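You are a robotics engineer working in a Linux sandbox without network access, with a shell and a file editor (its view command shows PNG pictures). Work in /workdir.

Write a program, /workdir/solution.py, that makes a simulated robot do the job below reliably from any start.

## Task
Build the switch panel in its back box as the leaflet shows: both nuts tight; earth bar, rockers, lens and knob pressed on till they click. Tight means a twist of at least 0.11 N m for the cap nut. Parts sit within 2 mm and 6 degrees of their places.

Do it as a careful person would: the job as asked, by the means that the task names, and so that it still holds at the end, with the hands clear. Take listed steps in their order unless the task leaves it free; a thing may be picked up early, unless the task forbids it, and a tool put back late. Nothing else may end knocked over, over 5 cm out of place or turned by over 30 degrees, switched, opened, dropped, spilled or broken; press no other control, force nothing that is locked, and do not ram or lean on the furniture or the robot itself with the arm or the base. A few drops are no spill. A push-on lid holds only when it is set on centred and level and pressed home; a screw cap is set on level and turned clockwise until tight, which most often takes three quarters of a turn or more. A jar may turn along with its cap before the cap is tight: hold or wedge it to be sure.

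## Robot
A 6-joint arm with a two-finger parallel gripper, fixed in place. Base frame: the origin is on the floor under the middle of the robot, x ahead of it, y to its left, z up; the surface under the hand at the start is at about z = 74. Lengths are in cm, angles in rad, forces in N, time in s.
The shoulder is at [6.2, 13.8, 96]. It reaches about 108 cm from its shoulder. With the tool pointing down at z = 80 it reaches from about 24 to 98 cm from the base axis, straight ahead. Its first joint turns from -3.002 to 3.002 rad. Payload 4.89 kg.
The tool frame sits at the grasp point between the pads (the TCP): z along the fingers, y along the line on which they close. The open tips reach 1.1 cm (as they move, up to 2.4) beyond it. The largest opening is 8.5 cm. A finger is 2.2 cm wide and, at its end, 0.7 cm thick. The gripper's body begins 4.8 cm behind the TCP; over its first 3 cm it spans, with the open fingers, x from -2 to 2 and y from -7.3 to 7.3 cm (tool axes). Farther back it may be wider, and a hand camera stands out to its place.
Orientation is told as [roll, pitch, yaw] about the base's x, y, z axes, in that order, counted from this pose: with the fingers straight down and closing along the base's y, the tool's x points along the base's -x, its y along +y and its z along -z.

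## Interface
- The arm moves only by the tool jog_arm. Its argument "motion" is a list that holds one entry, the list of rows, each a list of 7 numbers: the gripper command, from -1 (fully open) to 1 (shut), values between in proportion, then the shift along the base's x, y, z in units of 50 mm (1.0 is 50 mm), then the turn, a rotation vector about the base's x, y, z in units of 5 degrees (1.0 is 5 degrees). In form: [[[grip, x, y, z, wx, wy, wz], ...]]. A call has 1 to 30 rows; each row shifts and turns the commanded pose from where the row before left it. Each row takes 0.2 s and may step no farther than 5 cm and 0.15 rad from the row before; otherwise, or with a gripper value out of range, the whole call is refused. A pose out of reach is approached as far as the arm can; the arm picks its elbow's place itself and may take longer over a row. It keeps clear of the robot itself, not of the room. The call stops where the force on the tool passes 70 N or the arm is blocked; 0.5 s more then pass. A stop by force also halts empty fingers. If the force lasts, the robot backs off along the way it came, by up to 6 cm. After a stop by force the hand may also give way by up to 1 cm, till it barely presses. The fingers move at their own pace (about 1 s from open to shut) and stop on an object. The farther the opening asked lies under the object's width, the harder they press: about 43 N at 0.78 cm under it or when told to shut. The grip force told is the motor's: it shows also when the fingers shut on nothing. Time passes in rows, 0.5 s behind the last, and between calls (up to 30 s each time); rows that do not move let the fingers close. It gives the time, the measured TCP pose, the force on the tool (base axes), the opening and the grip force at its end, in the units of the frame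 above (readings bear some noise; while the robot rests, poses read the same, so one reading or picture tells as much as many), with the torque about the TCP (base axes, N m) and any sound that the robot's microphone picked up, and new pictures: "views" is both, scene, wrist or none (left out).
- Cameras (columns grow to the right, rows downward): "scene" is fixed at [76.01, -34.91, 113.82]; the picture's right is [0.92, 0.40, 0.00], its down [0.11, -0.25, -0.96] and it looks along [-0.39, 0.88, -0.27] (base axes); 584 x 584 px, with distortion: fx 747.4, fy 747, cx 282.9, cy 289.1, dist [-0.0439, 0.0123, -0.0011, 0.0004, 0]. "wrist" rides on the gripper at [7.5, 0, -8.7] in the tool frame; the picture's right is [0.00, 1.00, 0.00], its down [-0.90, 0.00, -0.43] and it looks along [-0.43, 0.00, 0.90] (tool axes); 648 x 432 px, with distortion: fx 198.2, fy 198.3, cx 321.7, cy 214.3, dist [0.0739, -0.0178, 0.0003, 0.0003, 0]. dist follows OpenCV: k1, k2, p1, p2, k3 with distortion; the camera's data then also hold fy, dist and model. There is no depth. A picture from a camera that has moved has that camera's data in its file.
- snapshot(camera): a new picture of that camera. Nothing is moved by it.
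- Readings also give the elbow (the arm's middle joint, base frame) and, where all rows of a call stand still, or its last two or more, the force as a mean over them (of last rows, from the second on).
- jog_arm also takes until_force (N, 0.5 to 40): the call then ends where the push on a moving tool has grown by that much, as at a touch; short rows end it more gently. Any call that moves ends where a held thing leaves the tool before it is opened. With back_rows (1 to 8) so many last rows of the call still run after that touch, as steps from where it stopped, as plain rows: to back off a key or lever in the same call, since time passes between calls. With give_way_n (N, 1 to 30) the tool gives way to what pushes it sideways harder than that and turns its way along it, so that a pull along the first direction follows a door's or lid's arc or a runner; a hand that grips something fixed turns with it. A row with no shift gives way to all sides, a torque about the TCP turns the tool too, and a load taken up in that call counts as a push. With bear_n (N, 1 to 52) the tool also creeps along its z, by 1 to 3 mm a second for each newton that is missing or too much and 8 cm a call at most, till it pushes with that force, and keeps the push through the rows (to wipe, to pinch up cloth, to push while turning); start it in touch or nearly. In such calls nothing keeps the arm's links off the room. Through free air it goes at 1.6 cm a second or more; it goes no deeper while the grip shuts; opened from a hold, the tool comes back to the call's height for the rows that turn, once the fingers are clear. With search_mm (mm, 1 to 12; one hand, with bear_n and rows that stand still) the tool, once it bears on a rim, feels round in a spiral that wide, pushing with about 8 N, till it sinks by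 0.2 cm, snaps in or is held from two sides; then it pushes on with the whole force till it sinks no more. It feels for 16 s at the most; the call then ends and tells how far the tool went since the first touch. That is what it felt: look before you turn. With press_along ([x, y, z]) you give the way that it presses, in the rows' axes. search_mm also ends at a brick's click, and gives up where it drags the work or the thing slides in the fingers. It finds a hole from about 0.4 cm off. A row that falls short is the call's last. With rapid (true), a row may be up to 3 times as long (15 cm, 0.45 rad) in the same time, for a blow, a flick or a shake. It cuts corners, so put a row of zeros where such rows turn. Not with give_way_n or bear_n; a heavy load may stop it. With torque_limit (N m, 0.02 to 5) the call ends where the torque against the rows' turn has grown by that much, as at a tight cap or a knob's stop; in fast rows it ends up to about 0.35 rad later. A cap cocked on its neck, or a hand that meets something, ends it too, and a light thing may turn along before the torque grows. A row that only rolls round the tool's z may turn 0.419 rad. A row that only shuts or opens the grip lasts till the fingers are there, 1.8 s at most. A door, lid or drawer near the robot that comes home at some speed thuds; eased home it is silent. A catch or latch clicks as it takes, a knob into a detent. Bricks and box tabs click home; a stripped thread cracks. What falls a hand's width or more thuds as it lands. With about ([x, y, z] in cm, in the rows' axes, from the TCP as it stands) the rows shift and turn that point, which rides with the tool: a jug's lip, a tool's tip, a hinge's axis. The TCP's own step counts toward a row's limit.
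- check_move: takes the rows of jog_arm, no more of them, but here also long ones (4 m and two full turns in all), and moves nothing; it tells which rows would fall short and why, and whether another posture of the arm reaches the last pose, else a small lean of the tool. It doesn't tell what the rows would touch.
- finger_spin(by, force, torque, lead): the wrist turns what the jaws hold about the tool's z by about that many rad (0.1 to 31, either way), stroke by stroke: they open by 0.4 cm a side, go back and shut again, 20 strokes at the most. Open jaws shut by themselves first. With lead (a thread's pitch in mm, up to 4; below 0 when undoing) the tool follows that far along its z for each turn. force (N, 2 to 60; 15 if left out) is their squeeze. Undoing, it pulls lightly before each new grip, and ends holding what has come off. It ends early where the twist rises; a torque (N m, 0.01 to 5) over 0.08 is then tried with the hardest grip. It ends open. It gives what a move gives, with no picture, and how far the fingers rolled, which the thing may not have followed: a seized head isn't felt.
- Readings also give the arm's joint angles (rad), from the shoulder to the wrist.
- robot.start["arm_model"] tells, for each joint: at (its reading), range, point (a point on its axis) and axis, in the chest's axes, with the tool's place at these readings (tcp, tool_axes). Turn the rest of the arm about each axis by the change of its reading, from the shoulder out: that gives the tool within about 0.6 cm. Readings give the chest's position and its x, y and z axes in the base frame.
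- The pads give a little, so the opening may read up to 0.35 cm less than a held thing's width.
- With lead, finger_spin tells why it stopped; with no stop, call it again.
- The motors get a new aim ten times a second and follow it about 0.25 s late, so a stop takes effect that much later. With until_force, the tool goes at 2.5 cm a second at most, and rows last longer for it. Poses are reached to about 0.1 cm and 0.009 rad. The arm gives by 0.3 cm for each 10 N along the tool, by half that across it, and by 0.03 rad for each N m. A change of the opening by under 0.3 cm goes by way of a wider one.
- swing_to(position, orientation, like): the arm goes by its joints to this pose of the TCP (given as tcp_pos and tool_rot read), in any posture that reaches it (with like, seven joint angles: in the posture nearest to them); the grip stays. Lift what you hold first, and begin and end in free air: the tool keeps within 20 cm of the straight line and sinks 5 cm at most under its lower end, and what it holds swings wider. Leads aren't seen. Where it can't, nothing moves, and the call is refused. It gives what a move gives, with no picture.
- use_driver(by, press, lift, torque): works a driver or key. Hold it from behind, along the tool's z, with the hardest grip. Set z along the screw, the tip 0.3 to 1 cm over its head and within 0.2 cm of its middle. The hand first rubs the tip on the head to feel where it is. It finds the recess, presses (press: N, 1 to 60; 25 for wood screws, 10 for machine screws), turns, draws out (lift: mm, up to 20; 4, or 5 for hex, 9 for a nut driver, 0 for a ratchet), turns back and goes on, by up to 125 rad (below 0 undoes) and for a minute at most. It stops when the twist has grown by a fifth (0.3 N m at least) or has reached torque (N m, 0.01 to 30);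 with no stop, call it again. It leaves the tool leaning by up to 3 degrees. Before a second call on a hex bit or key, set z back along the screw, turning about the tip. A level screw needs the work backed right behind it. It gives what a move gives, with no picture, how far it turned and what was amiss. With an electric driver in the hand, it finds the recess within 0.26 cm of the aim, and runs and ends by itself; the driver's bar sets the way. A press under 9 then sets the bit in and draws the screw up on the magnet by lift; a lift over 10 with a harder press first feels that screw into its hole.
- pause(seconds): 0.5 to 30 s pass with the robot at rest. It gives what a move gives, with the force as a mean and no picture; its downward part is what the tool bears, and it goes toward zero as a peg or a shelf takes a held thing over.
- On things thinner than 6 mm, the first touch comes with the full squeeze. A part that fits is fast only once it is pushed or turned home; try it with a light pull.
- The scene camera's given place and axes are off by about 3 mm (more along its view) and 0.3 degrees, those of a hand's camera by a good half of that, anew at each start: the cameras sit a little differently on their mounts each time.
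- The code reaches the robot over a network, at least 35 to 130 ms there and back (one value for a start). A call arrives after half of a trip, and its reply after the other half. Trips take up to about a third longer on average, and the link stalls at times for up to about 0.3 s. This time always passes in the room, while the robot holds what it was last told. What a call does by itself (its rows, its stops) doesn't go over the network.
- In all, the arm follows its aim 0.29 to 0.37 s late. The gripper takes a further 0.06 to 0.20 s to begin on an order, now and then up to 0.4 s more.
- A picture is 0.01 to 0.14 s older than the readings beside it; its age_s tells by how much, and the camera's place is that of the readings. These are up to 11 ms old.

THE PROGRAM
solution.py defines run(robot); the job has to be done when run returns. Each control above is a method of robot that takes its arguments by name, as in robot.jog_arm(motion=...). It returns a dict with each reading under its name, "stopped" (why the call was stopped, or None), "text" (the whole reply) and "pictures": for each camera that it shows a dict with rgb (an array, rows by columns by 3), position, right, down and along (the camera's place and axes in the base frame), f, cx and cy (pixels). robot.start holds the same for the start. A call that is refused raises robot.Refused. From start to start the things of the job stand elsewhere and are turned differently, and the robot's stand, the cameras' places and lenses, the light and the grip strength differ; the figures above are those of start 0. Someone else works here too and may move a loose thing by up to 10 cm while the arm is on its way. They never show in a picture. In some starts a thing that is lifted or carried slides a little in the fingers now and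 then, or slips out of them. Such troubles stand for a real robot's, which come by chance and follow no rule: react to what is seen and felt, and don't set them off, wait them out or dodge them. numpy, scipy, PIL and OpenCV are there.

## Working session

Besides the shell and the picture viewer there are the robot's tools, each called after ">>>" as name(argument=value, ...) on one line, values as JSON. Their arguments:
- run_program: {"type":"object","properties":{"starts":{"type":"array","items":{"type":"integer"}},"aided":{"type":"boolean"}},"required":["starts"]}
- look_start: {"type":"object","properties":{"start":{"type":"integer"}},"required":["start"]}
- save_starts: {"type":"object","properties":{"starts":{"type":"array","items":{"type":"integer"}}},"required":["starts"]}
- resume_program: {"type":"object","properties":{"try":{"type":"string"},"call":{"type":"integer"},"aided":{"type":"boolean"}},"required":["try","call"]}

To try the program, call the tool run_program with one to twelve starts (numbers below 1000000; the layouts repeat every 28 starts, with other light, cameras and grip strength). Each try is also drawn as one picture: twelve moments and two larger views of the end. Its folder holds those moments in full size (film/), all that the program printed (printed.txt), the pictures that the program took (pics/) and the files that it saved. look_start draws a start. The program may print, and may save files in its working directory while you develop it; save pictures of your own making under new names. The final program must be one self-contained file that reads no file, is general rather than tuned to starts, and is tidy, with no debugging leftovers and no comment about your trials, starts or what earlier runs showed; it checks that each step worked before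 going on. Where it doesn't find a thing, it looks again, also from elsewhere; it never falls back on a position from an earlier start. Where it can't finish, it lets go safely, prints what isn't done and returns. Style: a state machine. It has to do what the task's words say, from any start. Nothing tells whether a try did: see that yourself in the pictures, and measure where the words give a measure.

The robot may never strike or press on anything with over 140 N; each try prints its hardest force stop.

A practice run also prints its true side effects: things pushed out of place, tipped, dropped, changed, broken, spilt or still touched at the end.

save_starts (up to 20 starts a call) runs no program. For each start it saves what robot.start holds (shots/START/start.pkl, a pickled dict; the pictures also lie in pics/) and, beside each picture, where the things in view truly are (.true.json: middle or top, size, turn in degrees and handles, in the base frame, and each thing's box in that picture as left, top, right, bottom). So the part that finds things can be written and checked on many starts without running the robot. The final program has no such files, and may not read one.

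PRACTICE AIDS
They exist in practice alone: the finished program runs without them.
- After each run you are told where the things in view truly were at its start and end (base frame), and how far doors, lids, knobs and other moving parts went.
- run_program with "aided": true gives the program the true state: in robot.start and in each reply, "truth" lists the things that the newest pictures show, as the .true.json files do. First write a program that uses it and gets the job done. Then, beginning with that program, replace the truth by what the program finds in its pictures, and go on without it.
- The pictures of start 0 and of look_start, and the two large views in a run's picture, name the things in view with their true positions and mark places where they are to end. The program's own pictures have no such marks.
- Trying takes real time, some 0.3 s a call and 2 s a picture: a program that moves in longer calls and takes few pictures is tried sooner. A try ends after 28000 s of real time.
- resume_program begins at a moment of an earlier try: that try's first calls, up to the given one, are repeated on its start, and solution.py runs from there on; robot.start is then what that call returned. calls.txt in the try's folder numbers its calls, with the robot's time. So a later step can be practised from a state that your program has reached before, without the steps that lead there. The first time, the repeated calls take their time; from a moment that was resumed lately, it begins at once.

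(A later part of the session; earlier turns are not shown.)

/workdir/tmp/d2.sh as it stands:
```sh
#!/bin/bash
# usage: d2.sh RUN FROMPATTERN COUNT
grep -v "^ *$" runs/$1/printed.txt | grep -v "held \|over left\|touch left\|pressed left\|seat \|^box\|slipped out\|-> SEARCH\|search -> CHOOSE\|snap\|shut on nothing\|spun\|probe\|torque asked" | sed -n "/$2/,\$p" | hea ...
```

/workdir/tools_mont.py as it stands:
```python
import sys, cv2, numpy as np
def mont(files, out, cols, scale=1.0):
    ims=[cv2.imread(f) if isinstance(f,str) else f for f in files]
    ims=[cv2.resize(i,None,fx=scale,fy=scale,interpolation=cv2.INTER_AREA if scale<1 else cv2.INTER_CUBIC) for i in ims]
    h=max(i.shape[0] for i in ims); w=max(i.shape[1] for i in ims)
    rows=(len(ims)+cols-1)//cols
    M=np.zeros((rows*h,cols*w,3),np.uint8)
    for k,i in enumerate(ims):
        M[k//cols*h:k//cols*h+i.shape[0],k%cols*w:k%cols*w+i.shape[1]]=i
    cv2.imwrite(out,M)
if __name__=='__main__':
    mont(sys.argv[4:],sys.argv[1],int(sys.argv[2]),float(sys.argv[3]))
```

```bash
cd /workdir && ls runs/023_start123 && sed -n 280,330p runs/023_start123/calls.txt | cut -c1-260; grep -n "DROP" -A16 runs/023_start123/printed.txt | head -60 | cut -c1-200; cat tmp/dropper4.py; cat hook.py
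```

```text
calls.txt
film
film.png
log.pkl
pics
printed.txt
solution.py
280 613.5 s snapshot
281 617.6 s jog_arm
282 619.1 s jog_arm
283 619.2 s snapshot
284 623.3 s jog_arm
285 624.8 s jog_arm
286 624.9 s snapshot
287 628.9 s jog_arm
288 630.5 s jog_arm
289 630.6 s snapshot
290 640.9 s jog_arm
291 642.4 s jog_arm
292 642.5 s snapshot
293 644.2 s jog_arm
294 645.8 s jog_arm
295 647.3 s jog_arm
296 651.0 s jog_arm
297 652.1 s jog_arm
298 652.2 s snapshot
299 654.4 s jog_arm
300 655.9 s jog_arm
301 656.0 s snapshot
302 658.9 s jog_arm
303 660.2 s jog_arm
304 666.5 s jog_arm
305 667.7 s jog_arm
306 670.6 s jog_arm
307 671.8 s jog_arm
308 675.9 s jog_arm
309 677.1 s jog_arm
310 680.0 s jog_arm
311 681.1 s jog_arm
312 686.4 s jog_arm
313 687.6 s jog_arm
314 690.5 s jog_arm
315 691.7 s jog_arm
316 694.7 s jog_arm
317 696.0 s jog_arm
318 698.8 s jog_arm
319 700.5 s jog_arm
320 703.4 s jog_arm
321 704.9 s jog_arm
322 706.2 s jog_arm
323 707.7 s jog_arm
324 710.2 s jog_arm
325 712.3 s jog_arm
326 716.3 s jog_arm
327 718.0 s jog_arm
328 720.4 s jog_arm
329 720.4 s snapshot
330 724.5 s jog_arm
70:DROP cap nut d 0.0
71-   LOST at [-9.7  0.1  8.1] from [16.7 -4.5  0. ]
72-The cap nut slipped out of the fingers.
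73-  [263] carry -> SEARCH
74-   lump None | true tilt 0 at [-9.5  0.1  6.9] d 0.1
75-  [276] search -> SEARCH
76-   lump [0.6 0.4 1.6] at [-10.   -0.1   6.6] yaw 90 | true tilt 0 at [-9.5  0.1  6.9] d 0.1
77-  [289] search -> CHOOSE
78-[289] t630 cap nut @[-10.   -0.1] MOVE w1.3 tilt 0.00 2.9
79-  [303] park -> PARK
80-  [305] park -> PARK
81-  [307] park -> PARK
82-  [309] park -> PARK
83-  [311] park -> PARK
84-  [313] park -> PARK
85-  [315] park -> PARK
86-  [317] park -> PARK

class Trial(Dev):
    todo = None
    def carry(s):
        if s.todo is None:
            s.rng = np.random.default_rng(int(s.overview.image.sum())); w = np.array([.5, .4, .5, .5, .5, .5, .5, .7, .6, .8, .8, .6, .6, .6, 1, 1])
            s.todo = list(s.rng.choice(16, 3, replace=False, p=w / w.sum()))
        step = 16 - len(s.steps)
        if step in s.todo:
            s.todo.remove(step); arm = s.arm; kind = s.part.kind
            goal = s.fitting_tool(max(kind.entry, 4.2) + 1.0); back = arm.aim[:3, 3] - goal[:3, 3]; back[2] = 0
            d = max(0, s.rng.uniform(-4, 3)); off = back / np.linalg.norm(back) * d
            yaw = s.rng.uniform(-.1, .1) * d; low = 7.5 if step < 2 else 7.1 + (step > 5) * 1.0
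            goal = frame(goal[:3, 3] + off + UP * max(s.rng.uniform(0, .8), min(d, 1) * (low - max(kind.entry, 4.2) - 1.0)), turn(UP * yaw) @ goal[:3, :3])
            if s.travel(goal) and s.holding():
                print('DROP', kind.name, 'd %.1f' % d); arm.grip(s.hold.width + 1.5)
            return s.lost()
        return super().carry()
    def note(s, word):
        if word.startswith('lump'): print('   ' + word + s.truth_line()); return
        super().note(word)


# ---- development hooks
import pickle, time, traceback
np.set_printoptions(suppress=True, linewidth=200)
LOG = []
def _d(a, b):
    d = inverse(a) @ b
    return '%s %s' % (d[:3, 3].round(2), np.degrees(Rotation.from_matrix(d[:3, :3]).as_rotvec()).round(1))
def _lie(k):
    up = next((u for u in LEAFLET if u.name == k.name), None)
    return lying(up).index(k) if up and k in lying(up) else None
class Spy:
    def __init__(s, rb): s.rb = rb; s.start = rb.start; s.Refused = rb.Refused; s.n = 0; s.truth = None
    def __getattr__(s, k):
        f = getattr(s.rb, k)
        def g(**kw):
            r = f(**kw); s.n += 1
            if r.get('truth'): s.truth = r['truth']
            h = [l for l in r['text'].splitlines() if l.startswith('heard')]
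            st = r['stopped'] if r['stopped'] and 'as much as was asked' not in r['stopped'] else ''
            if st or h: print('   [%d] %s F%s w%.2f %s' % (s.n, st.split(';')[0][:110], r['ft_force'], r['width'], h))
            return r
        return g
class Dev(Job):
    def __init__(s, robot):
        super().__init__(robot); look = s.arm.look
        def spy():
            v = look()
            LOG.append(dict(n=robot.n, state=s.now, tool=v.tool, width=v.width, mount=s.arm.mount, held=s.held, truth=robot.truth,
                            tint=s.arm.tint, lie=s.part and _lie(s.part.kind), lies=[_lie(t.kind) for t in s.around()], part=s.part and (s.part.kind.name, s.part.pose), box=s.box.pose, slot=s.steps[0][1] if s.steps else None,
                            known=[(t.kind.name, t.pose) for t in s.around()]))
            return v
        s.arm.look = spy
        for st in State:
            n = st.name.lower()
            if hasattr(s, n): setattr(s, n, s.wrap(n, getattr(s, n)))
    def wrap(s, n, f):
        def g():
            s.now = n; r = f()
            if n == 'survey':
                print('box', s.box.pose[:3, 3].round(2), np.degrees(heading(s.box.pose)).round(2), 'mount', _d(np.eye(4), s.arm.mount), [(t.kind.name[:3], round(float(t.score), 2)) for t in s.loose])
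            if n == 'choose' and r is State.APPROACH:
                h = s.hold; print('[%d] t%.0f %s @%s %s' % (s.robot.n, s.arm.reply['t'], s.part.kind.name, apply(s.bench.back, s.part.pose[:3, 3])[:2].round(1), 'fit' if h.use is Use.FIT else '%s w%.1f tilt %.2f' % (h.use.name, h.width, h.tilt)), s.opening)
            elif (n, r.name) not in (('approach', 'GRASP'), ('grasp', 'CARRY'), ('carry', 'INSERT'), ('insert', 'TIGHTEN'), ('tighten', 'RELEASE'), ('grasp', 'PARK'), ('park', 'CHOOSE'), ('choose', 'EXAMINE'), ('examine', 'CHOOSE'), ('insert', 'RELEASE'), ('release', 'CHOOSE')): print('  [%d] %s -> %s' % (s.robot.n, n, r.name))
            return r
        return g
    def note(s, word):
        if word == 'gripped': s.now = 'gripped'; s.arm.look(); return
        if s.held is None: print('   ' + word + (s.truth_line() if word.startswith('examined') else '')); return
        print('   %s left %.2f off %s F%s' % (word, s.height_left(), (inverse(s.place(0)) @ s.arm.pose @ s.held)[:2, 3].round(2), s.arm.reply['ft_force']))
    def truth_line(s):
        n = s.part.kind.name; c = s.part.pose[:3, 3]
        T = [t for t in s.robot.truth or [] if t['name'] == {'dimmer': 'dimmer module', 'lamp': 'lamp module', 'switch': 'switch module', 'outlet': 'outlet module', 'lens': 'lamp lens', 'knob': 'dimmer knob', 'grid': 'module grid', 'cover': 'cover plate'}.get(n, n)]
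        if not T: return ' no truth'
        t = min(T, key=lambda t: np.linalg.norm(t['centre'] - c)); return ' | true tilt %s at %s d %.1f' % (t['tilt'], apply(inverse(s.box.pose), t['centre']).round(1), np.linalg.norm((t['centre'] - c)[:2]))
    def crowded(s, v):
        c = super().crowded(v)
        if c > .05: print('   crowded %.2f' % c)
        return c
    def lost(s):
        t = s.arm.reply['t']; print('   LOST at', (inverse(s.box.pose) @ s.arm.pose @ (np.eye(4) if s.held is None else s.held))[:3, 3].round(1), 'from', apply(inverse(s.box.pose), s.part.pose[:3, 3]).round(1))
        return super().lost()
def run(robot):
    t = time.time(); spy = Spy(robot)
    try: globals().get('Trial', Dev)(spy).run()
    except Exception: traceback.print_exc(); print(traceback.format_exc())
    pickle.dump(LOG, open('log.pkl', 'wb'))
    print(' ' * 2400)
    print('calls', spy.n, 'real %.0f' % (time.time() - t), 'cpu %.0f' % time.process_time())
```

```bash
cd /workdir && cat tmp/show.py; cat dev.py | head -80; ls runs/023_start123/pics | tail -70 | head -30 | tr '\n' ' '
```

```text
import sys; sys.path.insert(0,'.')
from dev import *
L=log(sys.argv[1]); o=[]; a,b=int(sys.argv[2]),int(sys.argv[3]); half=int(sys.argv[4]) if len(sys.argv)>4 else 110
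for e in L:
    if a<=e['n']<=b and e['part'] and e['state']!='survey':
        v=lview(e); k=KINDS[e['part'][0]]; p=e['part'][1] if e['held'] is None else v.tool@e['held']
        if e['state'] in('release','check'): p=e['box']@flat(e['slot'],0,k.seat)
        B=inverse(e['box'])@e['tool']
        print(e['n'],e['state'],k.name,tline(e,k,p),'w%.2f'%e['width'],'tool',B[:3,3].round(1),'x',B[:3,0].round(2))
        o+=[crop(v,k,p,half,max(1,170//half),'%d'%e['n'])]
mont(o[:18],'tmp/m.png',6 if half<150 else 4,1)
import json,glob,pickle,cv2,numpy as np,time
import sol
from sol import *
from tools_mont import mont
CAM_IN_TOOL=None
def pic(f):
    d=json.load(open(f+'.json')); d['rgb']=cv2.imread(f+'.png')[...,::-1].copy(); return d
def mount_nominal(s):
    st=pickle.load(open('shots/%d/start.pkl'%(s%28),'rb')); v=View(st['pictures']['wrist'])
    T=frame(st['tcp_pos'],Rotation.from_euler('xyz',st['tool_rot']).as_matrix()@HAND_DOWN); return inverse(T)@v.given
def view(f,s,width=8.5,mount=np.eye(4)):
    v=View(pic(f),None,width,mount); v.tool=v.given@inverse(mount_nominal(s)); return v
def survey_files(s): return [f[:-4] for f in sorted(glob.glob('runs/008_start%d/pics/*_wrist.png'%s))][1:]
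SS=(2,3,5,8,14,15,19,20,22,23,25,26)
NAMES={'dimmer module':DIMMER,'earth bar':BAR,'lamp module':LAMP,'rocker':ROCKER,'switch module':SWITCH,'lamp lens':LENS,'cap nut':NUT,'outlet module':OUTLET,'dimmer knob':KNOB,'module grid':GRID,'cover plate':COVER}
def things(T): return [Thing(NAMES[t['name']],flat(*t['centre'][:2],t['foot_top_z'][0],np.radians(t['yaw']))) for t in T]
def truth(s):
    out=[]
    for c in ('scene','wrist'):
        T=json.load(open('shots/%d/pics/000_%s.true.json'%(s,c))); T=T if isinstance(T,list) else T['things']
        for t in things(T):
            if not any(apart(t.pose,o.pose)<.2 for o in out): out.append(t)
    return out
PAL=dict(bench=(90,140,190),white=(255,255,255),cream=(255,240,120),grey=(130,130,130),black=(0,0,0),blue=(0,0,255),orange=(255,130,0),red=(255,0,0),green=(0,180,0),brass=(150,255,0),wood=(140,80,20))
def labels(v):
    o=sum(v.colour(n)[...,None]*np.array(c) for n,c in PAL.items())+(1-v.colour(*PAL))[...,None].clip(0)*np.array((255,0,255))
    return o[...,::-1].clip(0,255).astype(np.uint8)
def bgr(v): return v.image[...,::-1].astype(np.uint8).copy()
KINDS={k.name:k for k in LEAFLET+(BOX,)}
def log(run):
    L=pickle.load(open('runs/%s/log.pkl'%run,'rb'))
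    F=sorted(glob.glob('runs/%s/pics/*_wrist.png'%run),key=lambda f:int(f.split('/')[-1].split('_')[0]))[1:]
    if len(F)!=len(L): print('pics',len(F),'log',len(L))
    for e,f in zip(L,F): e['run']=run; e['f']=f[:-4]
    return L
TINT={}
def run_tint(run):
    if run not in TINT:
        F=sorted(glob.glob('runs/%s/pics/*_wrist.png'%run),key=lambda f:int(f.split('/')[-1].split('_')[0]))
        v=View(pic(F[1][:-4])); v.colour('bench'); TINT[run]=v.tint
    return TINT[run]
def lview(e): return View(pic(e['f']),e['tool'],e['width'],e['mount'],e['tint'] if 'tint' in e else run_tint(e['run']))
def vkind(n,i): return KINDS[n] if i is None else lying(KINDS[n])[i]
def lknown(e): return [Thing(vkind(n,i),p) for (n,p),i in zip(e['known'],e.get('lies',[None]*99))]
def lbench(L):
    S=[e for e in L if e['state']=='survey'][:6]; V=[lview(e) for e in S]; e=next(e for e in L if e['state']=='approach')
    for v in V: v.pose=v.given@L[-1]['mount']
    return Bench(L[-1]['box'],V,lknown(e)+[Thing(KINDS[e['part'][0]],e['part'][1])],[])
def crop(v,kind,pose,half=60,sc=3,text='',also=None,lab=False):
    im=cv2.resize(labels(v) if lab else (255*(bgr(v)/255.)**.75).astype(np.uint8),None,fx=sc,fy=sc,interpolation=cv2.INTER_CUBIC)
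    for ps,col in ((also,(0,255,0)),(pose,(0,0,255))):
        if ps is None: continue
        W=apply(ps,kind.shape.edges(apply(inverse(ps),v.eye))[0]); P=v.project(W[v.shows(W)])
        for q in P: cv2.circle(im,tuple(((q+.5)*sc).astype(int).tolist()),1,col,-1)
    h=half*sc; c=(v.project(apply(pose,(0,0,kind.face[2]/2)))*sc).astype(int).clip(h,np.array(im.shape[1::-1])-h); im=im[c[1]-h:c[1]+h,c[0]-h:c[0]+h].copy()
    cv2.putText(im,text,(3,14),0,.5,(0,255,255),1); return im
def dd(a,b):
    d=inverse(a)@b; return '%s %s'%(d[:3,3].round(2),np.degrees(Rotation.from_matrix(d[:3,:3]).as_rotvec()).round(1))
np.set_printoptions(suppress=True,linewidth=200)
def true_of(e,kind,near):
    T=[t for t in (e['truth'] or []) if NAMES.get(t['name']) is kind]
    return min(T,key=lambda t:np.linalg.norm(np.array(t['centre'])-near),default=None)
def tline(e,k,p):
    c=apply(p,(0,0,k.height/2)); t=true_of(e,k,c)
    if not t: return 'no truth'
    return 'true d%s yaw%+.0f tilt %s'%((p[:3,:3].T@(np.array(t['centre'])-c)).round(2),np.degrees(wrap(np.radians(t['yaw'])-heading(p),np.pi)),t['tilt'])
ON_BENCH=(0,1,5)
_B={}
def mview(e):
    if e['run'] not in _B: _B[e['run']]=lbench(log(e['run']))
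    return _B[e['run']].mark(lview(e))
487_wrist.json 487_wrist.png 490_wrist.json 490_wrist.png 491_wrist.json 491_wrist.png 494_wrist.json 494_wrist.png 497_wrist.json 497_wrist.png 500_wrist.json 500_wrist.png 501_wrist.json 501_wrist.png 505_wrist.json 505_wrist.png 509_wrist.json 509_wrist.png 512_wrist.json 512_wrist.png 515_wrist.json 515_wrist.png 519_wrist.json 519_wrist.png 522_wrist.json 522_wrist.png 525_wrist.json 525_wrist.png 526_wrist.json 526_wrist.png 
```

View /workdir/runs/023_start123/film.png

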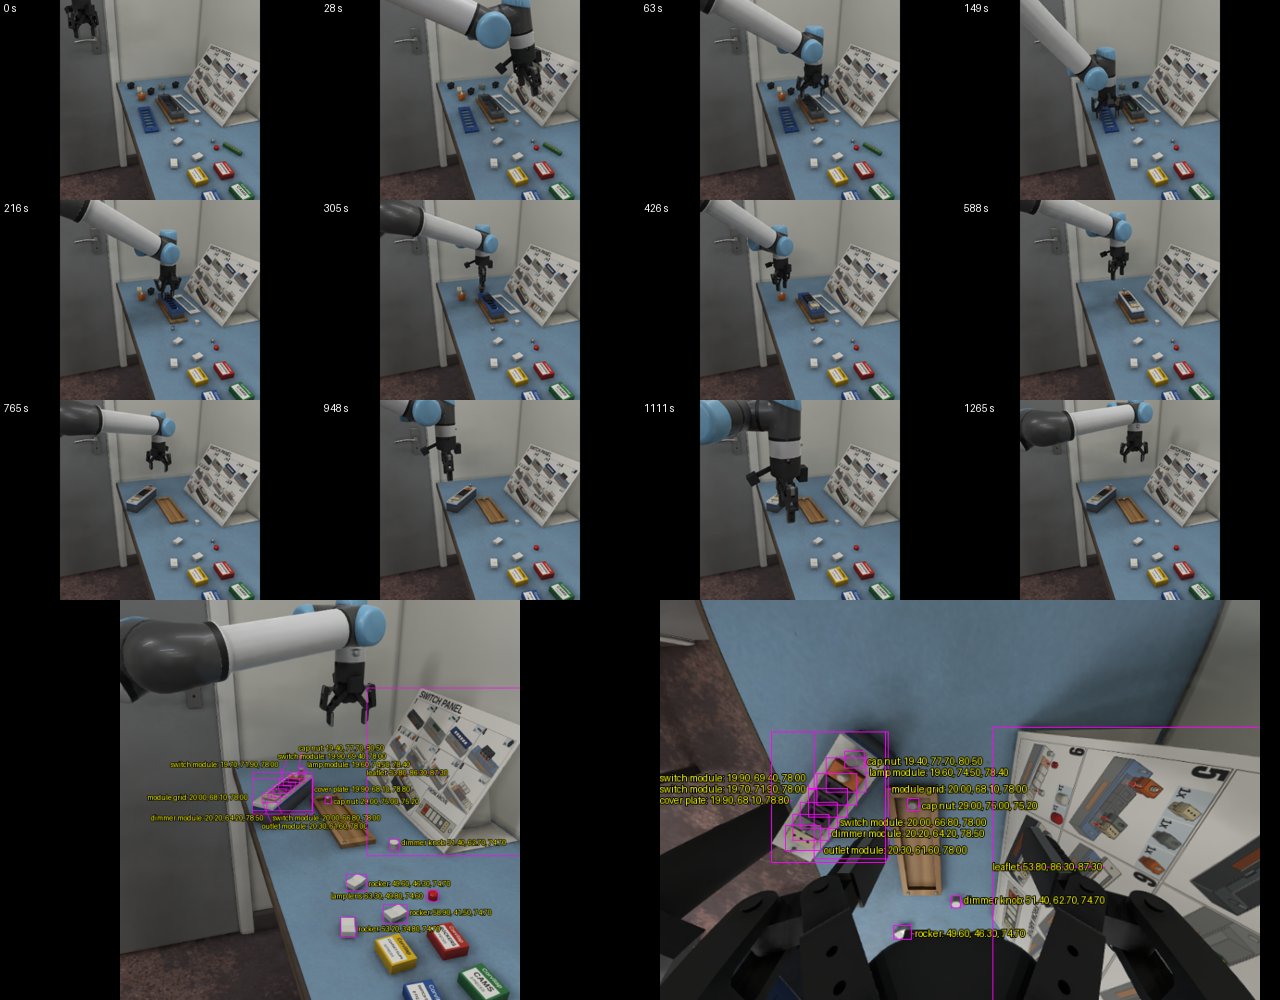

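```bash
cd /workdir && for s in 125 132 129; do echo "=== $s"; W=130 tmp/d2.sh 023_start$s DROP 70; done
```

```text
=== 125
DROP cover d 0.0
   LOST at [-0.  -0.   8.2] from [ 0.  10.7  0. ]
   lump [10.7  2.9  0.8] at [-0.2 14.5  6.1] yaw 180 | true tilt 0 at [0.1 0.  5.2] d 0.1
There is no room to take the cover.
  [237] choose -> SURVEY
  [255] survey -> CHOOSE
  [255] choose -> SURVEY
  [273] survey -> CHOOSE
  [273] choose -> SURVEY
  [291] survey -> CHOOSE
  [291] choose -> SURVEY
  [309] survey -> CHOOSE
  [309] choose -> SURVEY
  [310] give_up -> DONE
Not fitted: cover, cap nut, cap nut, rocker, rocker, rocker, knob, lens.
calls 310 real 1758 cpu 379
=== 132
DROP lamp d 0.0
   LOST at [-6.4 -0.   6.6] from [19.7  3.4  0. ]
   lump None | true tilt 0 at [-6.5  0.   4.8] d 0.1
   lump None | true tilt 0 at [-6.5  0.   4.8] d 0.1
  [234] search -> SURVEY
  [252] survey -> CHOOSE
   examined 90 0.07 moved 1.9 | true tilt 0 at [-6.5  0.   4.8] d 48.2
   lump None | true tilt 0 at [-6.5  0.   4.8] d 48.2
  [278] search -> SURVEY
  [297] survey -> CHOOSE
   examined 0 0.00 moved 1.0 | true tilt 0 at [-6.5  0.   4.8] d 3.4
   lump None | true tilt 0 at [-6.5  0.   4.8] d 3.4
  [320] search -> SURVEY
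  [338] survey -> CHOOSE
   examined 0 0.00 moved 1.8 | true tilt 0 at [-6.5  0.   4.8] d 3.1
   lump None | true tilt 0 at [-6.5  0.   4.8] d 3.1
  [358] search -> SURVEY
  [376] survey -> CHOOSE
   examined 0 0.00 moved 2.3 | true tilt 0 at [-6.5  0.   4.8] d 3.0
   lump None | true tilt 0 at [-6.5  0.   4.8] d 3.0
  [399] search -> SURVEY
  [400] give_up -> DONE
Not fitted: lamp, cover, cap nut, cap nut, rocker, rocker, rocker, knob, lens.
calls 400 real 1780 cpu 300
=== 129
DROP switch d 1.1
   LOST at [-2.  -0.9  7. ] from [-13.3 -15.9   0. ]
   lump [2.4 2.1 4.2] at [ 1.4 -0.   4.6] yaw 135 | true tilt 0 at [-3.9 -0.   4.4] d 2.1
[124] t269 switch @[ 1.4 -0. ] MOVE w4.2 tilt 0.00 5.8
  [137] park -> PARK
   examined 180 0.36 moved 0.6 | true tilt 180 at [ -1.2 -11.    1.7] d 0.5
[155] t346 switch @[ -1.1 -10.9] RIGHT w4.4 tilt 0.76 6.0
   examined 83 0.45 moved 0.1 | true tilt 83 at [ -3.6 -11.5   1.2] d 0.1
[182] t410 switch @[ -3.6 -11.6] RIGHT w4.4 tilt 0.65 6.0
   examined 0 0.52 moved 0.1 | true tilt 0 at [ -5.3 -11.9   1.7] d 0.2
[208] t470 switch @[ -5.3 -12. ] fit 5.4
[229] t517 switch @[-20.3  -1. ] fit 5.4
DROP switch d 0.1
   LOST at [ 1.2 -0.   6.4] from [-20.3  -1.    0. ]
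   lump [2.1 1.8 4.6] at [ 1.2 -0.   4.6] yaw 90 | true tilt 0 at [1.3 0.1 4.4] d 0.1
[256] t567 switch @[1.3 0. ] fit 5.4
[277] t617 outlet @[-32.   13.2] MOVE w3.8 tilt 0.52 5.4
  [281] approach -> CHOOSE
   examined 0 0.50 moved 0.1 | true tilt 0 at [-36.1  17.1   1.7] d 0.1
[295] t657 outlet @[-36.2  17.1] MOVE w2.5 tilt 0.78 4.1
[310] t697 outlet @[-25.3   5.9] fit 5.4
  [314] approach -> CHOOSE
[314] t706 outlet @[-24.9   5.6] fit 5.4
[333] t743 dimmer @[-33.7 -16.2] fit 5.4
[355] t787 lamp @[-27.1 -16.3] fit 5.4
[376] t827 cover @[0.1 8.7] MOVE w0.9 tilt 0.00 2.5
[390] t859 cover @[-18.3  -1.3] fit 6.6
  [403] carry -> PARK
[408] t900 cover @[ -7.1 -12.6] fit 7.4
  [422] carry -> PARK
[427] t936 cover @[ -7.  -12.7] fit 7.4
   searched left -0.05 off [-0.03  0.02] F[0.4, -0.4, -0.2]
[448] t972 cap nut @[22.   1.5] fit 3.1
   searched left 0.46 off [-0.15  0.24] F[-2.4, -1.6, 0.4]
[478] t1183 cap nut @[ -0.6 -20.4] fit 3.1
   searched left 0.22 off [-0.08 -0.01] F[-0.3, 2.1, -0.2]
[509] t1394 rocker @[26.2  2.6] fit 5.0
   searched left -0.00 off [-0.23  0.05] F[-1.3, 0.2, 1.4]
[531] t1437 rocker @[ 33.5 -17.9] fit 5.0
   searched left -0.01 off [-0.24 -0.03] F[0.1, 1.5, 0.7]
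[552] t1478 rocker @[ 24.7 -13.2] fit 5.0
   searched left -0.01 off [-0.01  0.09] F[-0.7, 0.3, 1.4]
[572] t1515 knob @[17.5  0.7] fit 3.6
DROP knob d 0.0
   LOST at [3.9 0.  8. ] from [17.5  0.7  0. ]
   lump [0.5 0.5 3.4] at [ 3.8 11.5  7.6] yaw 225 | true tilt 0 at [3.8 0.1 7. ] d 0.0
[598] t1564 knob @[ 3.8 11.5] MOVE w1.0 tilt 0.00 2.6
   lump [1.7 0.4 2.6] at [12.4 13.2  8.4] yaw 180 | true tilt 0 at [3.8 0.1 7. ] d 11.4
[619] t1609 knob @[12.4 13.2] MOVE w3.4 tilt 0.00 5.0
   lump None | true tilt 0 at [3.8 0.1 7. ] d 15.7
[640] t1653 knob @[18.7 14.5] RIGHT w2.0 tilt 0.71 3.6
   lump [1.1 0.5 2.2] at [23.6 21.4  8.8] yaw 165 | true tilt 0 at [3.8 0.1 7. ] d 20.8
[663] t1706 knob @[23.6 21.4] MOVE w1.1 tilt 0.26 2.7
   lump [1.9 1.3 2.4] at [24.5 25.3  8.6] yaw 180 | true tilt 0 at [3.8 0.1 7. ] d 29.1
[687] t1762 knob @[24.5 25.3] MOVE w2.6 tilt 0.52 4.2
   lump [0.6 0.4 3.2] at [23.  22.1  7.6] yaw 90 | true tilt 0 at [3.8 0.1 7. ] d 32.6
There is no room to take the knob.
  [713] choose -> SURVEY
  [731] survey -> CHOOSE
  [731] choose -> SURVEY
  [749] survey -> CHOOSE
   examined 180 0.07 moved 0.9 | true tilt 0 at [3.8 0.1 7. ] d 42.1
   lump None | true tilt 0 at [3.8 0.1 7. ] d 42.1
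  [775] search -> SURVEY
  [794] survey -> CHOOSE
  [794] choose -> SURVEY
  [812] survey -> CHOOSE
   examined 180 0.06 moved 0.8 | true tilt 0 at [3.8 0.1 7. ] d 51.2
   lump None | true tilt 0 at [3.8 0.1 7. ] d 51.2
  [838] search -> SURVEY
```

```bash
cd /workdir && cat src/b_parts.py
```

```text
# ---------------------------------------------------------------- the parts

class Shape:
    """A thing's edges, for fitting to pictures, and its solid blocks and rods."""

    def __init__(self):
        self.points, self.tangents = np.zeros((0, 3)), np.zeros((0, 3))
        self.blocks, self.rods = [], []
        self.pose = np.eye(4)       # how it lies

    def _add(self, points, tangents):
        self.points = np.vstack([self.points, points])
        self.tangents = np.vstack([self.tangents, np.broadcast_to(tangents, points.shape)])
        return self

    def line(self, start, end):
        start, way = np.array(start, float), np.subtract(end, start)
        length = np.linalg.norm(way)
        count = int(np.clip(length / 0.3, 2, 24))
        return self._add(start + np.outer(np.arange(1, count + 1) / (count + 1), way), way / length)

    def rectangle(self, half_x, half_y, z, x=0.0):
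        for side in (-1, 1):
            self.line((x - half_x, side * half_y, z), (x + half_x, side * half_y, z))
            self.line((x + side * half_x, -half_y, z), (x + side * half_x, half_y, z))
        return self

    def circle(self, radius, z, x=0.0, y=0.0):
        angle = np.linspace(0, 2 * np.pi, int(6 + 16 * radius), endpoint=False)
        outward = np.c_[np.cos(angle), np.sin(angle), 0 * angle]
        return self._add(outward * radius + (x, y, z), np.cross(UP, outward))

    def posts(self, half_x, half_y, low, high):
        for x in (-half_x, half_x):
            for y in (-half_y, half_y):
                self.line((x, y, low), (x, y, high))
        return self

    def solid(self, half_x, half_y, low, high, x=0.0, y=0.0):
        self.blocks.append(block(half_x, half_y, low, high, x, y))
        return self

    def cuboid(self, half_x, half_y, low, high):
        self.rectangle(half_x, half_y, low).rectangle(half_x, half_y, high)
        return self.posts(half_x, half_y, low, high).solid(half_x, half_y, low, high)

    def walls(self, half_x, half_y, inner_x, inner_y, low, high):
        self.rectangle(half_x, half_y, high).rectangle(inner_x, inner_y, high)
        for side in (-1, 1):
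            self.solid(half_x, (half_y - inner_y) / 2, low, high, y=side * (half_y + inner_y) / 2)
            self.solid((half_x - inner_x) / 2, half_y, low, high, x=side * (half_x + inner_x) / 2)
        return self

    def rod(self, radius, low, high, x=0.0):
        self.rods.append((x, radius, low, high))
        return self

    def tipped(self, rotation):
        """The same shape turned, and laid down with its middle over the origin."""
        points = np.vstack(self.hulls()) @ rotation.T
        low, high = points.min(0), points.max(0)
        other = copy(self)
        other.pose = frame(np.r_[-(low + high)[:2] / 2, -low[2]], rotation)
        return other

    @lru_cache(maxsize=None)
    def hulls(self):
        """The corner points of each of its solids."""
        ring = [(np.cos(angle), np.sin(angle)) for angle in np.arange(12) * np.pi / 6]
        rods = [[(x + radius * c, radius * s, z) for c, s in ring for z in ends] for x, radius, *ends in self.rods]
        return [apply(self.pose, points) for points in [corners(*ends) for ends in self.blocks] + rods]

    @lru_cache(maxsize=None)
    def bounds(self):
        """Upright blocks that enclose its solids."""
        return np.array([(points.min(0), points.max(0)) for points in self.hulls()])

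    def extent(self):
        bounds = self.bounds()
        return bounds[:, 0].min(0), bounds[:, 1].max(0)

    def edges(self, eye):
        """Points and tangents of the edges that the shape itself does not hide from the eye."""
        eye, outer_eye = apply(inverse(self.pose), eye), eye
        points, tangents = [self.points], [self.tangents]
        for x, radius, low, high in self.rods:
            way = eye[:2] - (x, 0)
            spread = np.arccos(radius / max(np.linalg.norm(way), 1.01 * radius))
            heights = np.arange(low + 0.15, high - 0.1, 0.3)
            for angle in np.arctan2(way[1], way[0]) + np.array([-spread, spread]):
                points.append(np.outer(heights, UP) + (x + radius * np.cos(angle), radius * np.sin(angle), 0))
                tangents.append(np.outer(np.ones(len(heights)), UP))
        points, tangents = apply(self.pose, np.vstack(points)), np.vstack(tangents) @ self.pose[:3, :3].T
        shown = ~self.hides(points, outer_eye, -0.02)
        return points[shown], tangents[shown]

    def hides(self, points, eye, margin):
        points, eye = apply(inverse(self.pose), points), apply(inverse(self.pose), eye)
        hidden = crosses(self.blocks, points, eye, margin)
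        way = eye - points + 1e-9
        for x, radius, low, high in self.rods:
            a, b = (low - margin - points[:, 2]) / way[:, 2], (high + margin - points[:, 2]) / way[:, 2]
            first, last = np.minimum(a, b).clip(0), np.maximum(a, b).clip(None, 1)
            offset = points[:, :2] - (x, 0)
            nearest = np.clip(-(offset * way[:, :2]).sum(1) / (way[:, :2] ** 2).sum(1), first, last)
            gap = np.linalg.norm(offset + nearest[:, None] * way[:, :2], axis=1)
            hidden |= (first < last) & (gap < radius + margin)
        return hidden


STUD = 9.6
PITCH = 2.6


def box_shape():
    shape = Shape().solid(12.5, 4.09, 0.0, 0.8).walls(12.5, 4.09, 10.67, 2.9, 0.0, 1.2)
    shape.walls(10.67, 2.9, 8.42, 2.61, 0.0, 4.0)
    for x in (-STUD, STUD):
        shape.rod(0.235, 4.0, 6.45, x)
    return shape


def plate_shape(window_y, bays=0):
    shape = Shape().walls(10.69, 2.89, 7.855, window_y, 0.0, 0.8)
    shape.circle(0.295, 0.8, -STUD).circle(0.295, 0.8, STUD)
    for bay in range(bays):
        shape.rectangle(1.107, 1.652, 0.49, x=(bay - 2.5) * PITCH)
    return shape.solid(7.855, window_y, 0.0, 0.49) if bays else shape


def module_shape():
    shape = Shape().rectangle(1.24, 1.887, 3.34).posts(1.24, 1.89, 2.1, 3.3).solid(1.24, 1.89, 1.8, 3.34)
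    shape.rectangle(1.26, 2.22, 1.9).solid(1.26, 2.22, 1.9, 2.02)
    for y in (-2.21, 2.21):
        shape.line((-1.25, y, 2.02), (1.25, y, 2.02))
    shape.rectangle(0.954, 1.477, 0.08).solid(0.954, 1.477, 0.0, 1.8)
    return shape.posts(1.04, 1.59, 0.2, 1.8).solid(1.04, 1.59, 0.25, 1.8).solid(0.6, 1.0, 3.3, 3.4)


def rocker_shape():
    shape = Shape().rectangle(1.096, 1.69, 0.44).posts(1.096, 1.69, 0.44, 1.46)
    for side in (-1, 1):
        shape.line((-1.096, side * 1.69, 1.46), (1.096, side * 1.69, 1.46)).solid(1.096, 0.02, 1.2, 1.46, y=side * 1.67)
        for end in (-1, 1):
            shape.line((side * 1.096, end * 1.69, 1.46), (side * 1.096, 0, 1.26))
    return shape.solid(1.096, 1.69, 0.44, 1.26).solid(0.6, 1.03, 0.0, 0.44).rectangle(0.6, 1.03, 0.0)


def cap_shape(radius, shoulder, top_radius, top, bore):
    shape = Shape().rod(radius, 0.0, shoulder).rod(top_radius, shoulder, top).circle(bore, 0.0)
    return shape.circle(radius, 0.0).circle(radius, shoulder).circle(top_radius, top)


@dataclass(eq=False)
class Kind:
    """A sort of part. It is fitted with the fingers closing along its y."""
    name: str
    shape: Shape
    colours: tuple          # of its top face
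    face: tuple             # half length, half width and height of that face
    hole: tuple = (0, 0)    # half sizes of the face's middle, which has another colour
    round: bool = False
    width: float = 0.0      # between the fingers
    tips: float = 0.0       # height of the finger tips over its underside
    seat: float = 0.0       # height of its underside over the table when it is home
    entry: float = 0.0      # that height where it first meets its place
    slots: tuple = (0.0,)   # its places along the box
    clicks: bool = False
    rests: tuple = ()       # how it can lie tipped over: turned about its z, then leant about y, in degrees
    lean: float = 0.0       # how far it is tipped over; its top then lies toward x
    righted: 'Kind' = None  # what a turn back about y makes of it
    vague: bool = False     # it lies anyhow; but for a plate, the shape is only a block around it

    @property
    def height(self):
        return self.shape.extent()[1][2]

    @property
    def unpressed(self):
        """About how high its underside stays when it drops into its place."""
        return (self.seat + self.entry) / 2 if self.clicks or self is NUT else self.seat

    @property
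    def freedom(self):
        """Which of the shifts and turns can be seen of it on the bench."""
        return (0, 1) if self.round else (0, 1, 5)

    @property
    def upright(self):
        return self.righted.upright if self.righted else self

    @property
    def period(self):
        """The turn on the bench after which it looks the same, unless it is round."""
        return 2 * np.pi if 0 < self.lean < np.pi else np.pi


@lru_cache(maxsize=None)
def lying(kind):
    """A kind of its own for each way in which a part can lie tipped over."""
    kinds, on_side = [], {}
    for spin, lean in kind.rests:
        shape = kind.shape.tipped(turn([0, np.radians(lean), 0]) @ turn(UP * np.radians(spin)))
        top = shape.extent()[1]
        kinds.append(replace(kind, shape=shape, face=tuple(top), hole=(0, 0), round=kind.round and lean == 180,
                             width=2 * top[1], lean=np.radians(lean), righted=kind if lean < 120 else on_side[spin]))
        on_side[spin] = kinds[-1] if lean <= 90 else on_side[spin]
    return kinds


def module_kind(name, shape, colour, slots, hole, rests):
    return Kind(name, shape, (colour,), (1.23, 1.87, 3.4), hole, width=3.8, tips=2.3, seat=2.7, entry=4.8,
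                slots=slots, rests=((90, 69), (90, 103)) + rests)


CAP_RESTS = ((0, 90), (0, 180))
PALE = ('white', 'grey')        # white looks grey in the hand's shadow
SWITCH_SLOTS = (-1.5 * PITCH, -0.5 * PITCH, 0.5 * PITCH)
BOX = Kind('back box', box_shape(), ('black', 'grey'), (10.67, 2.9, 4.0))
BAR = Kind('earth bar', Shape().cuboid(3.6, 0.63, 0.0, 1.42).rectangle(3.3, 0.35, 1.42), ('green', 'brass'),
           (3.6, 0.63, 1.42), width=1.3, tips=0.45, seat=0.8, entry=1.6, clicks=True, rests=((90, 90), (90, 180)))
GRID = Kind('grid', plate_shape(2.28, bays=6), ('blue',), (10.69, 2.89, 0.8), (7.6, 1.9),
            width=5.8, tips=0.15, seat=4.0, entry=6.5)
SWITCH = module_kind('switch', module_shape().rectangle(0.663, 1.083, 3.4), 'black', SWITCH_SLOTS, (0, 0),
                     ((0, 83), (0, 180)))
OUTLET = module_kind('outlet', module_shape().circle(0.2, 3.4, y=-0.95).circle(0.2, 3.4).circle(0.2, 3.4, y=0.95),
                     'cream', (2.5 * PITCH,), (0.3, 1.2), ((0, 86), (0, 180)))
DIMMER = module_kind('dimmer', module_shape().rod(0.3, 3.4, 4.4), 'grey', (1.5 * PITCH,), (0.6, 0.6),
                     ((0, 90), (90, 148)))
LAMP = module_kind('lamp', module_shape().rod(0.58, 3.4, 4.1), 'orange', (-2.5 * PITCH,), (0.8, 0.8),
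                   ((0, 90), (0, 180), (90, 149)))
COVER = Kind('cover', plate_shape(1.99), PALE, (10.69, 2.89, 0.8), (7.85, 1.99),
             width=5.8, tips=0.15, seat=4.8, entry=6.5)
NUT = Kind('cap nut', cap_shape(0.745, 1.41, 0.6, 1.62, 0.25), PALE, (0.68, 0.68, 1.55), round=True,
           width=1.5, tips=0.35, seat=5.6, entry=6.5, slots=(-STUD, STUD), rests=CAP_RESTS)
ROCKER = Kind('rocker', rocker_shape(), PALE, (1.1, 1.69, 1.36), width=3.4, tips=0.6, seat=5.7, entry=6.1,
              slots=SWITCH_SLOTS, clicks=True, rests=((90, 34), (0, 90), (90, 90), (0, 180)))
KNOB = Kind('knob', cap_shape(1.0, 1.35, 0.88, 1.52, 0.33), PALE, (0.97, 0.97, 1.4), round=True,
            width=2.0, tips=0.4, seat=6.1, entry=7.1, slots=DIMMER.slots, clicks=True, rests=CAP_RESTS)
LENS = Kind('lens', cap_shape(0.89, 1.04, 0.69, 1.3, 0.65), ('red',), (0.86, 0.86, 1.1), round=True,
            width=1.8, tips=0.3, seat=6.1, entry=6.95, slots=LAMP.slots, clicks=True, rests=CAP_RESTS)

LEAFLET = (BAR, GRID, SWITCH, OUTLET, DIMMER, LAMP, COVER, NUT, ROCKER, KNOB, LENS)
PLAINEST_FIRST = (GRID, COVER, LAMP, OUTLET, SWITCH, DIMMER, BAR, ROCKER, LENS, KNOB, NUT)


@dataclass(eq=False)
class Thing:
    kind: Kind
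    pose: np.ndarray
    score: float = 0.0
    sure: bool = True       # how it lies needs no closer look
    handled: bool = False   # the fingers have been at it, so it may lie anyhow

    @property
    def astray(self):
        """Whether it lies otherwise than on the bench in one of its rests."""
        return self.kind.vague or self.pose[2, 3] > TABLE + 0.3

    @property
    def top(self):
        return apply(self.pose, corners(*self.kind.shape.extent()))[:, 2].max() - TABLE
```

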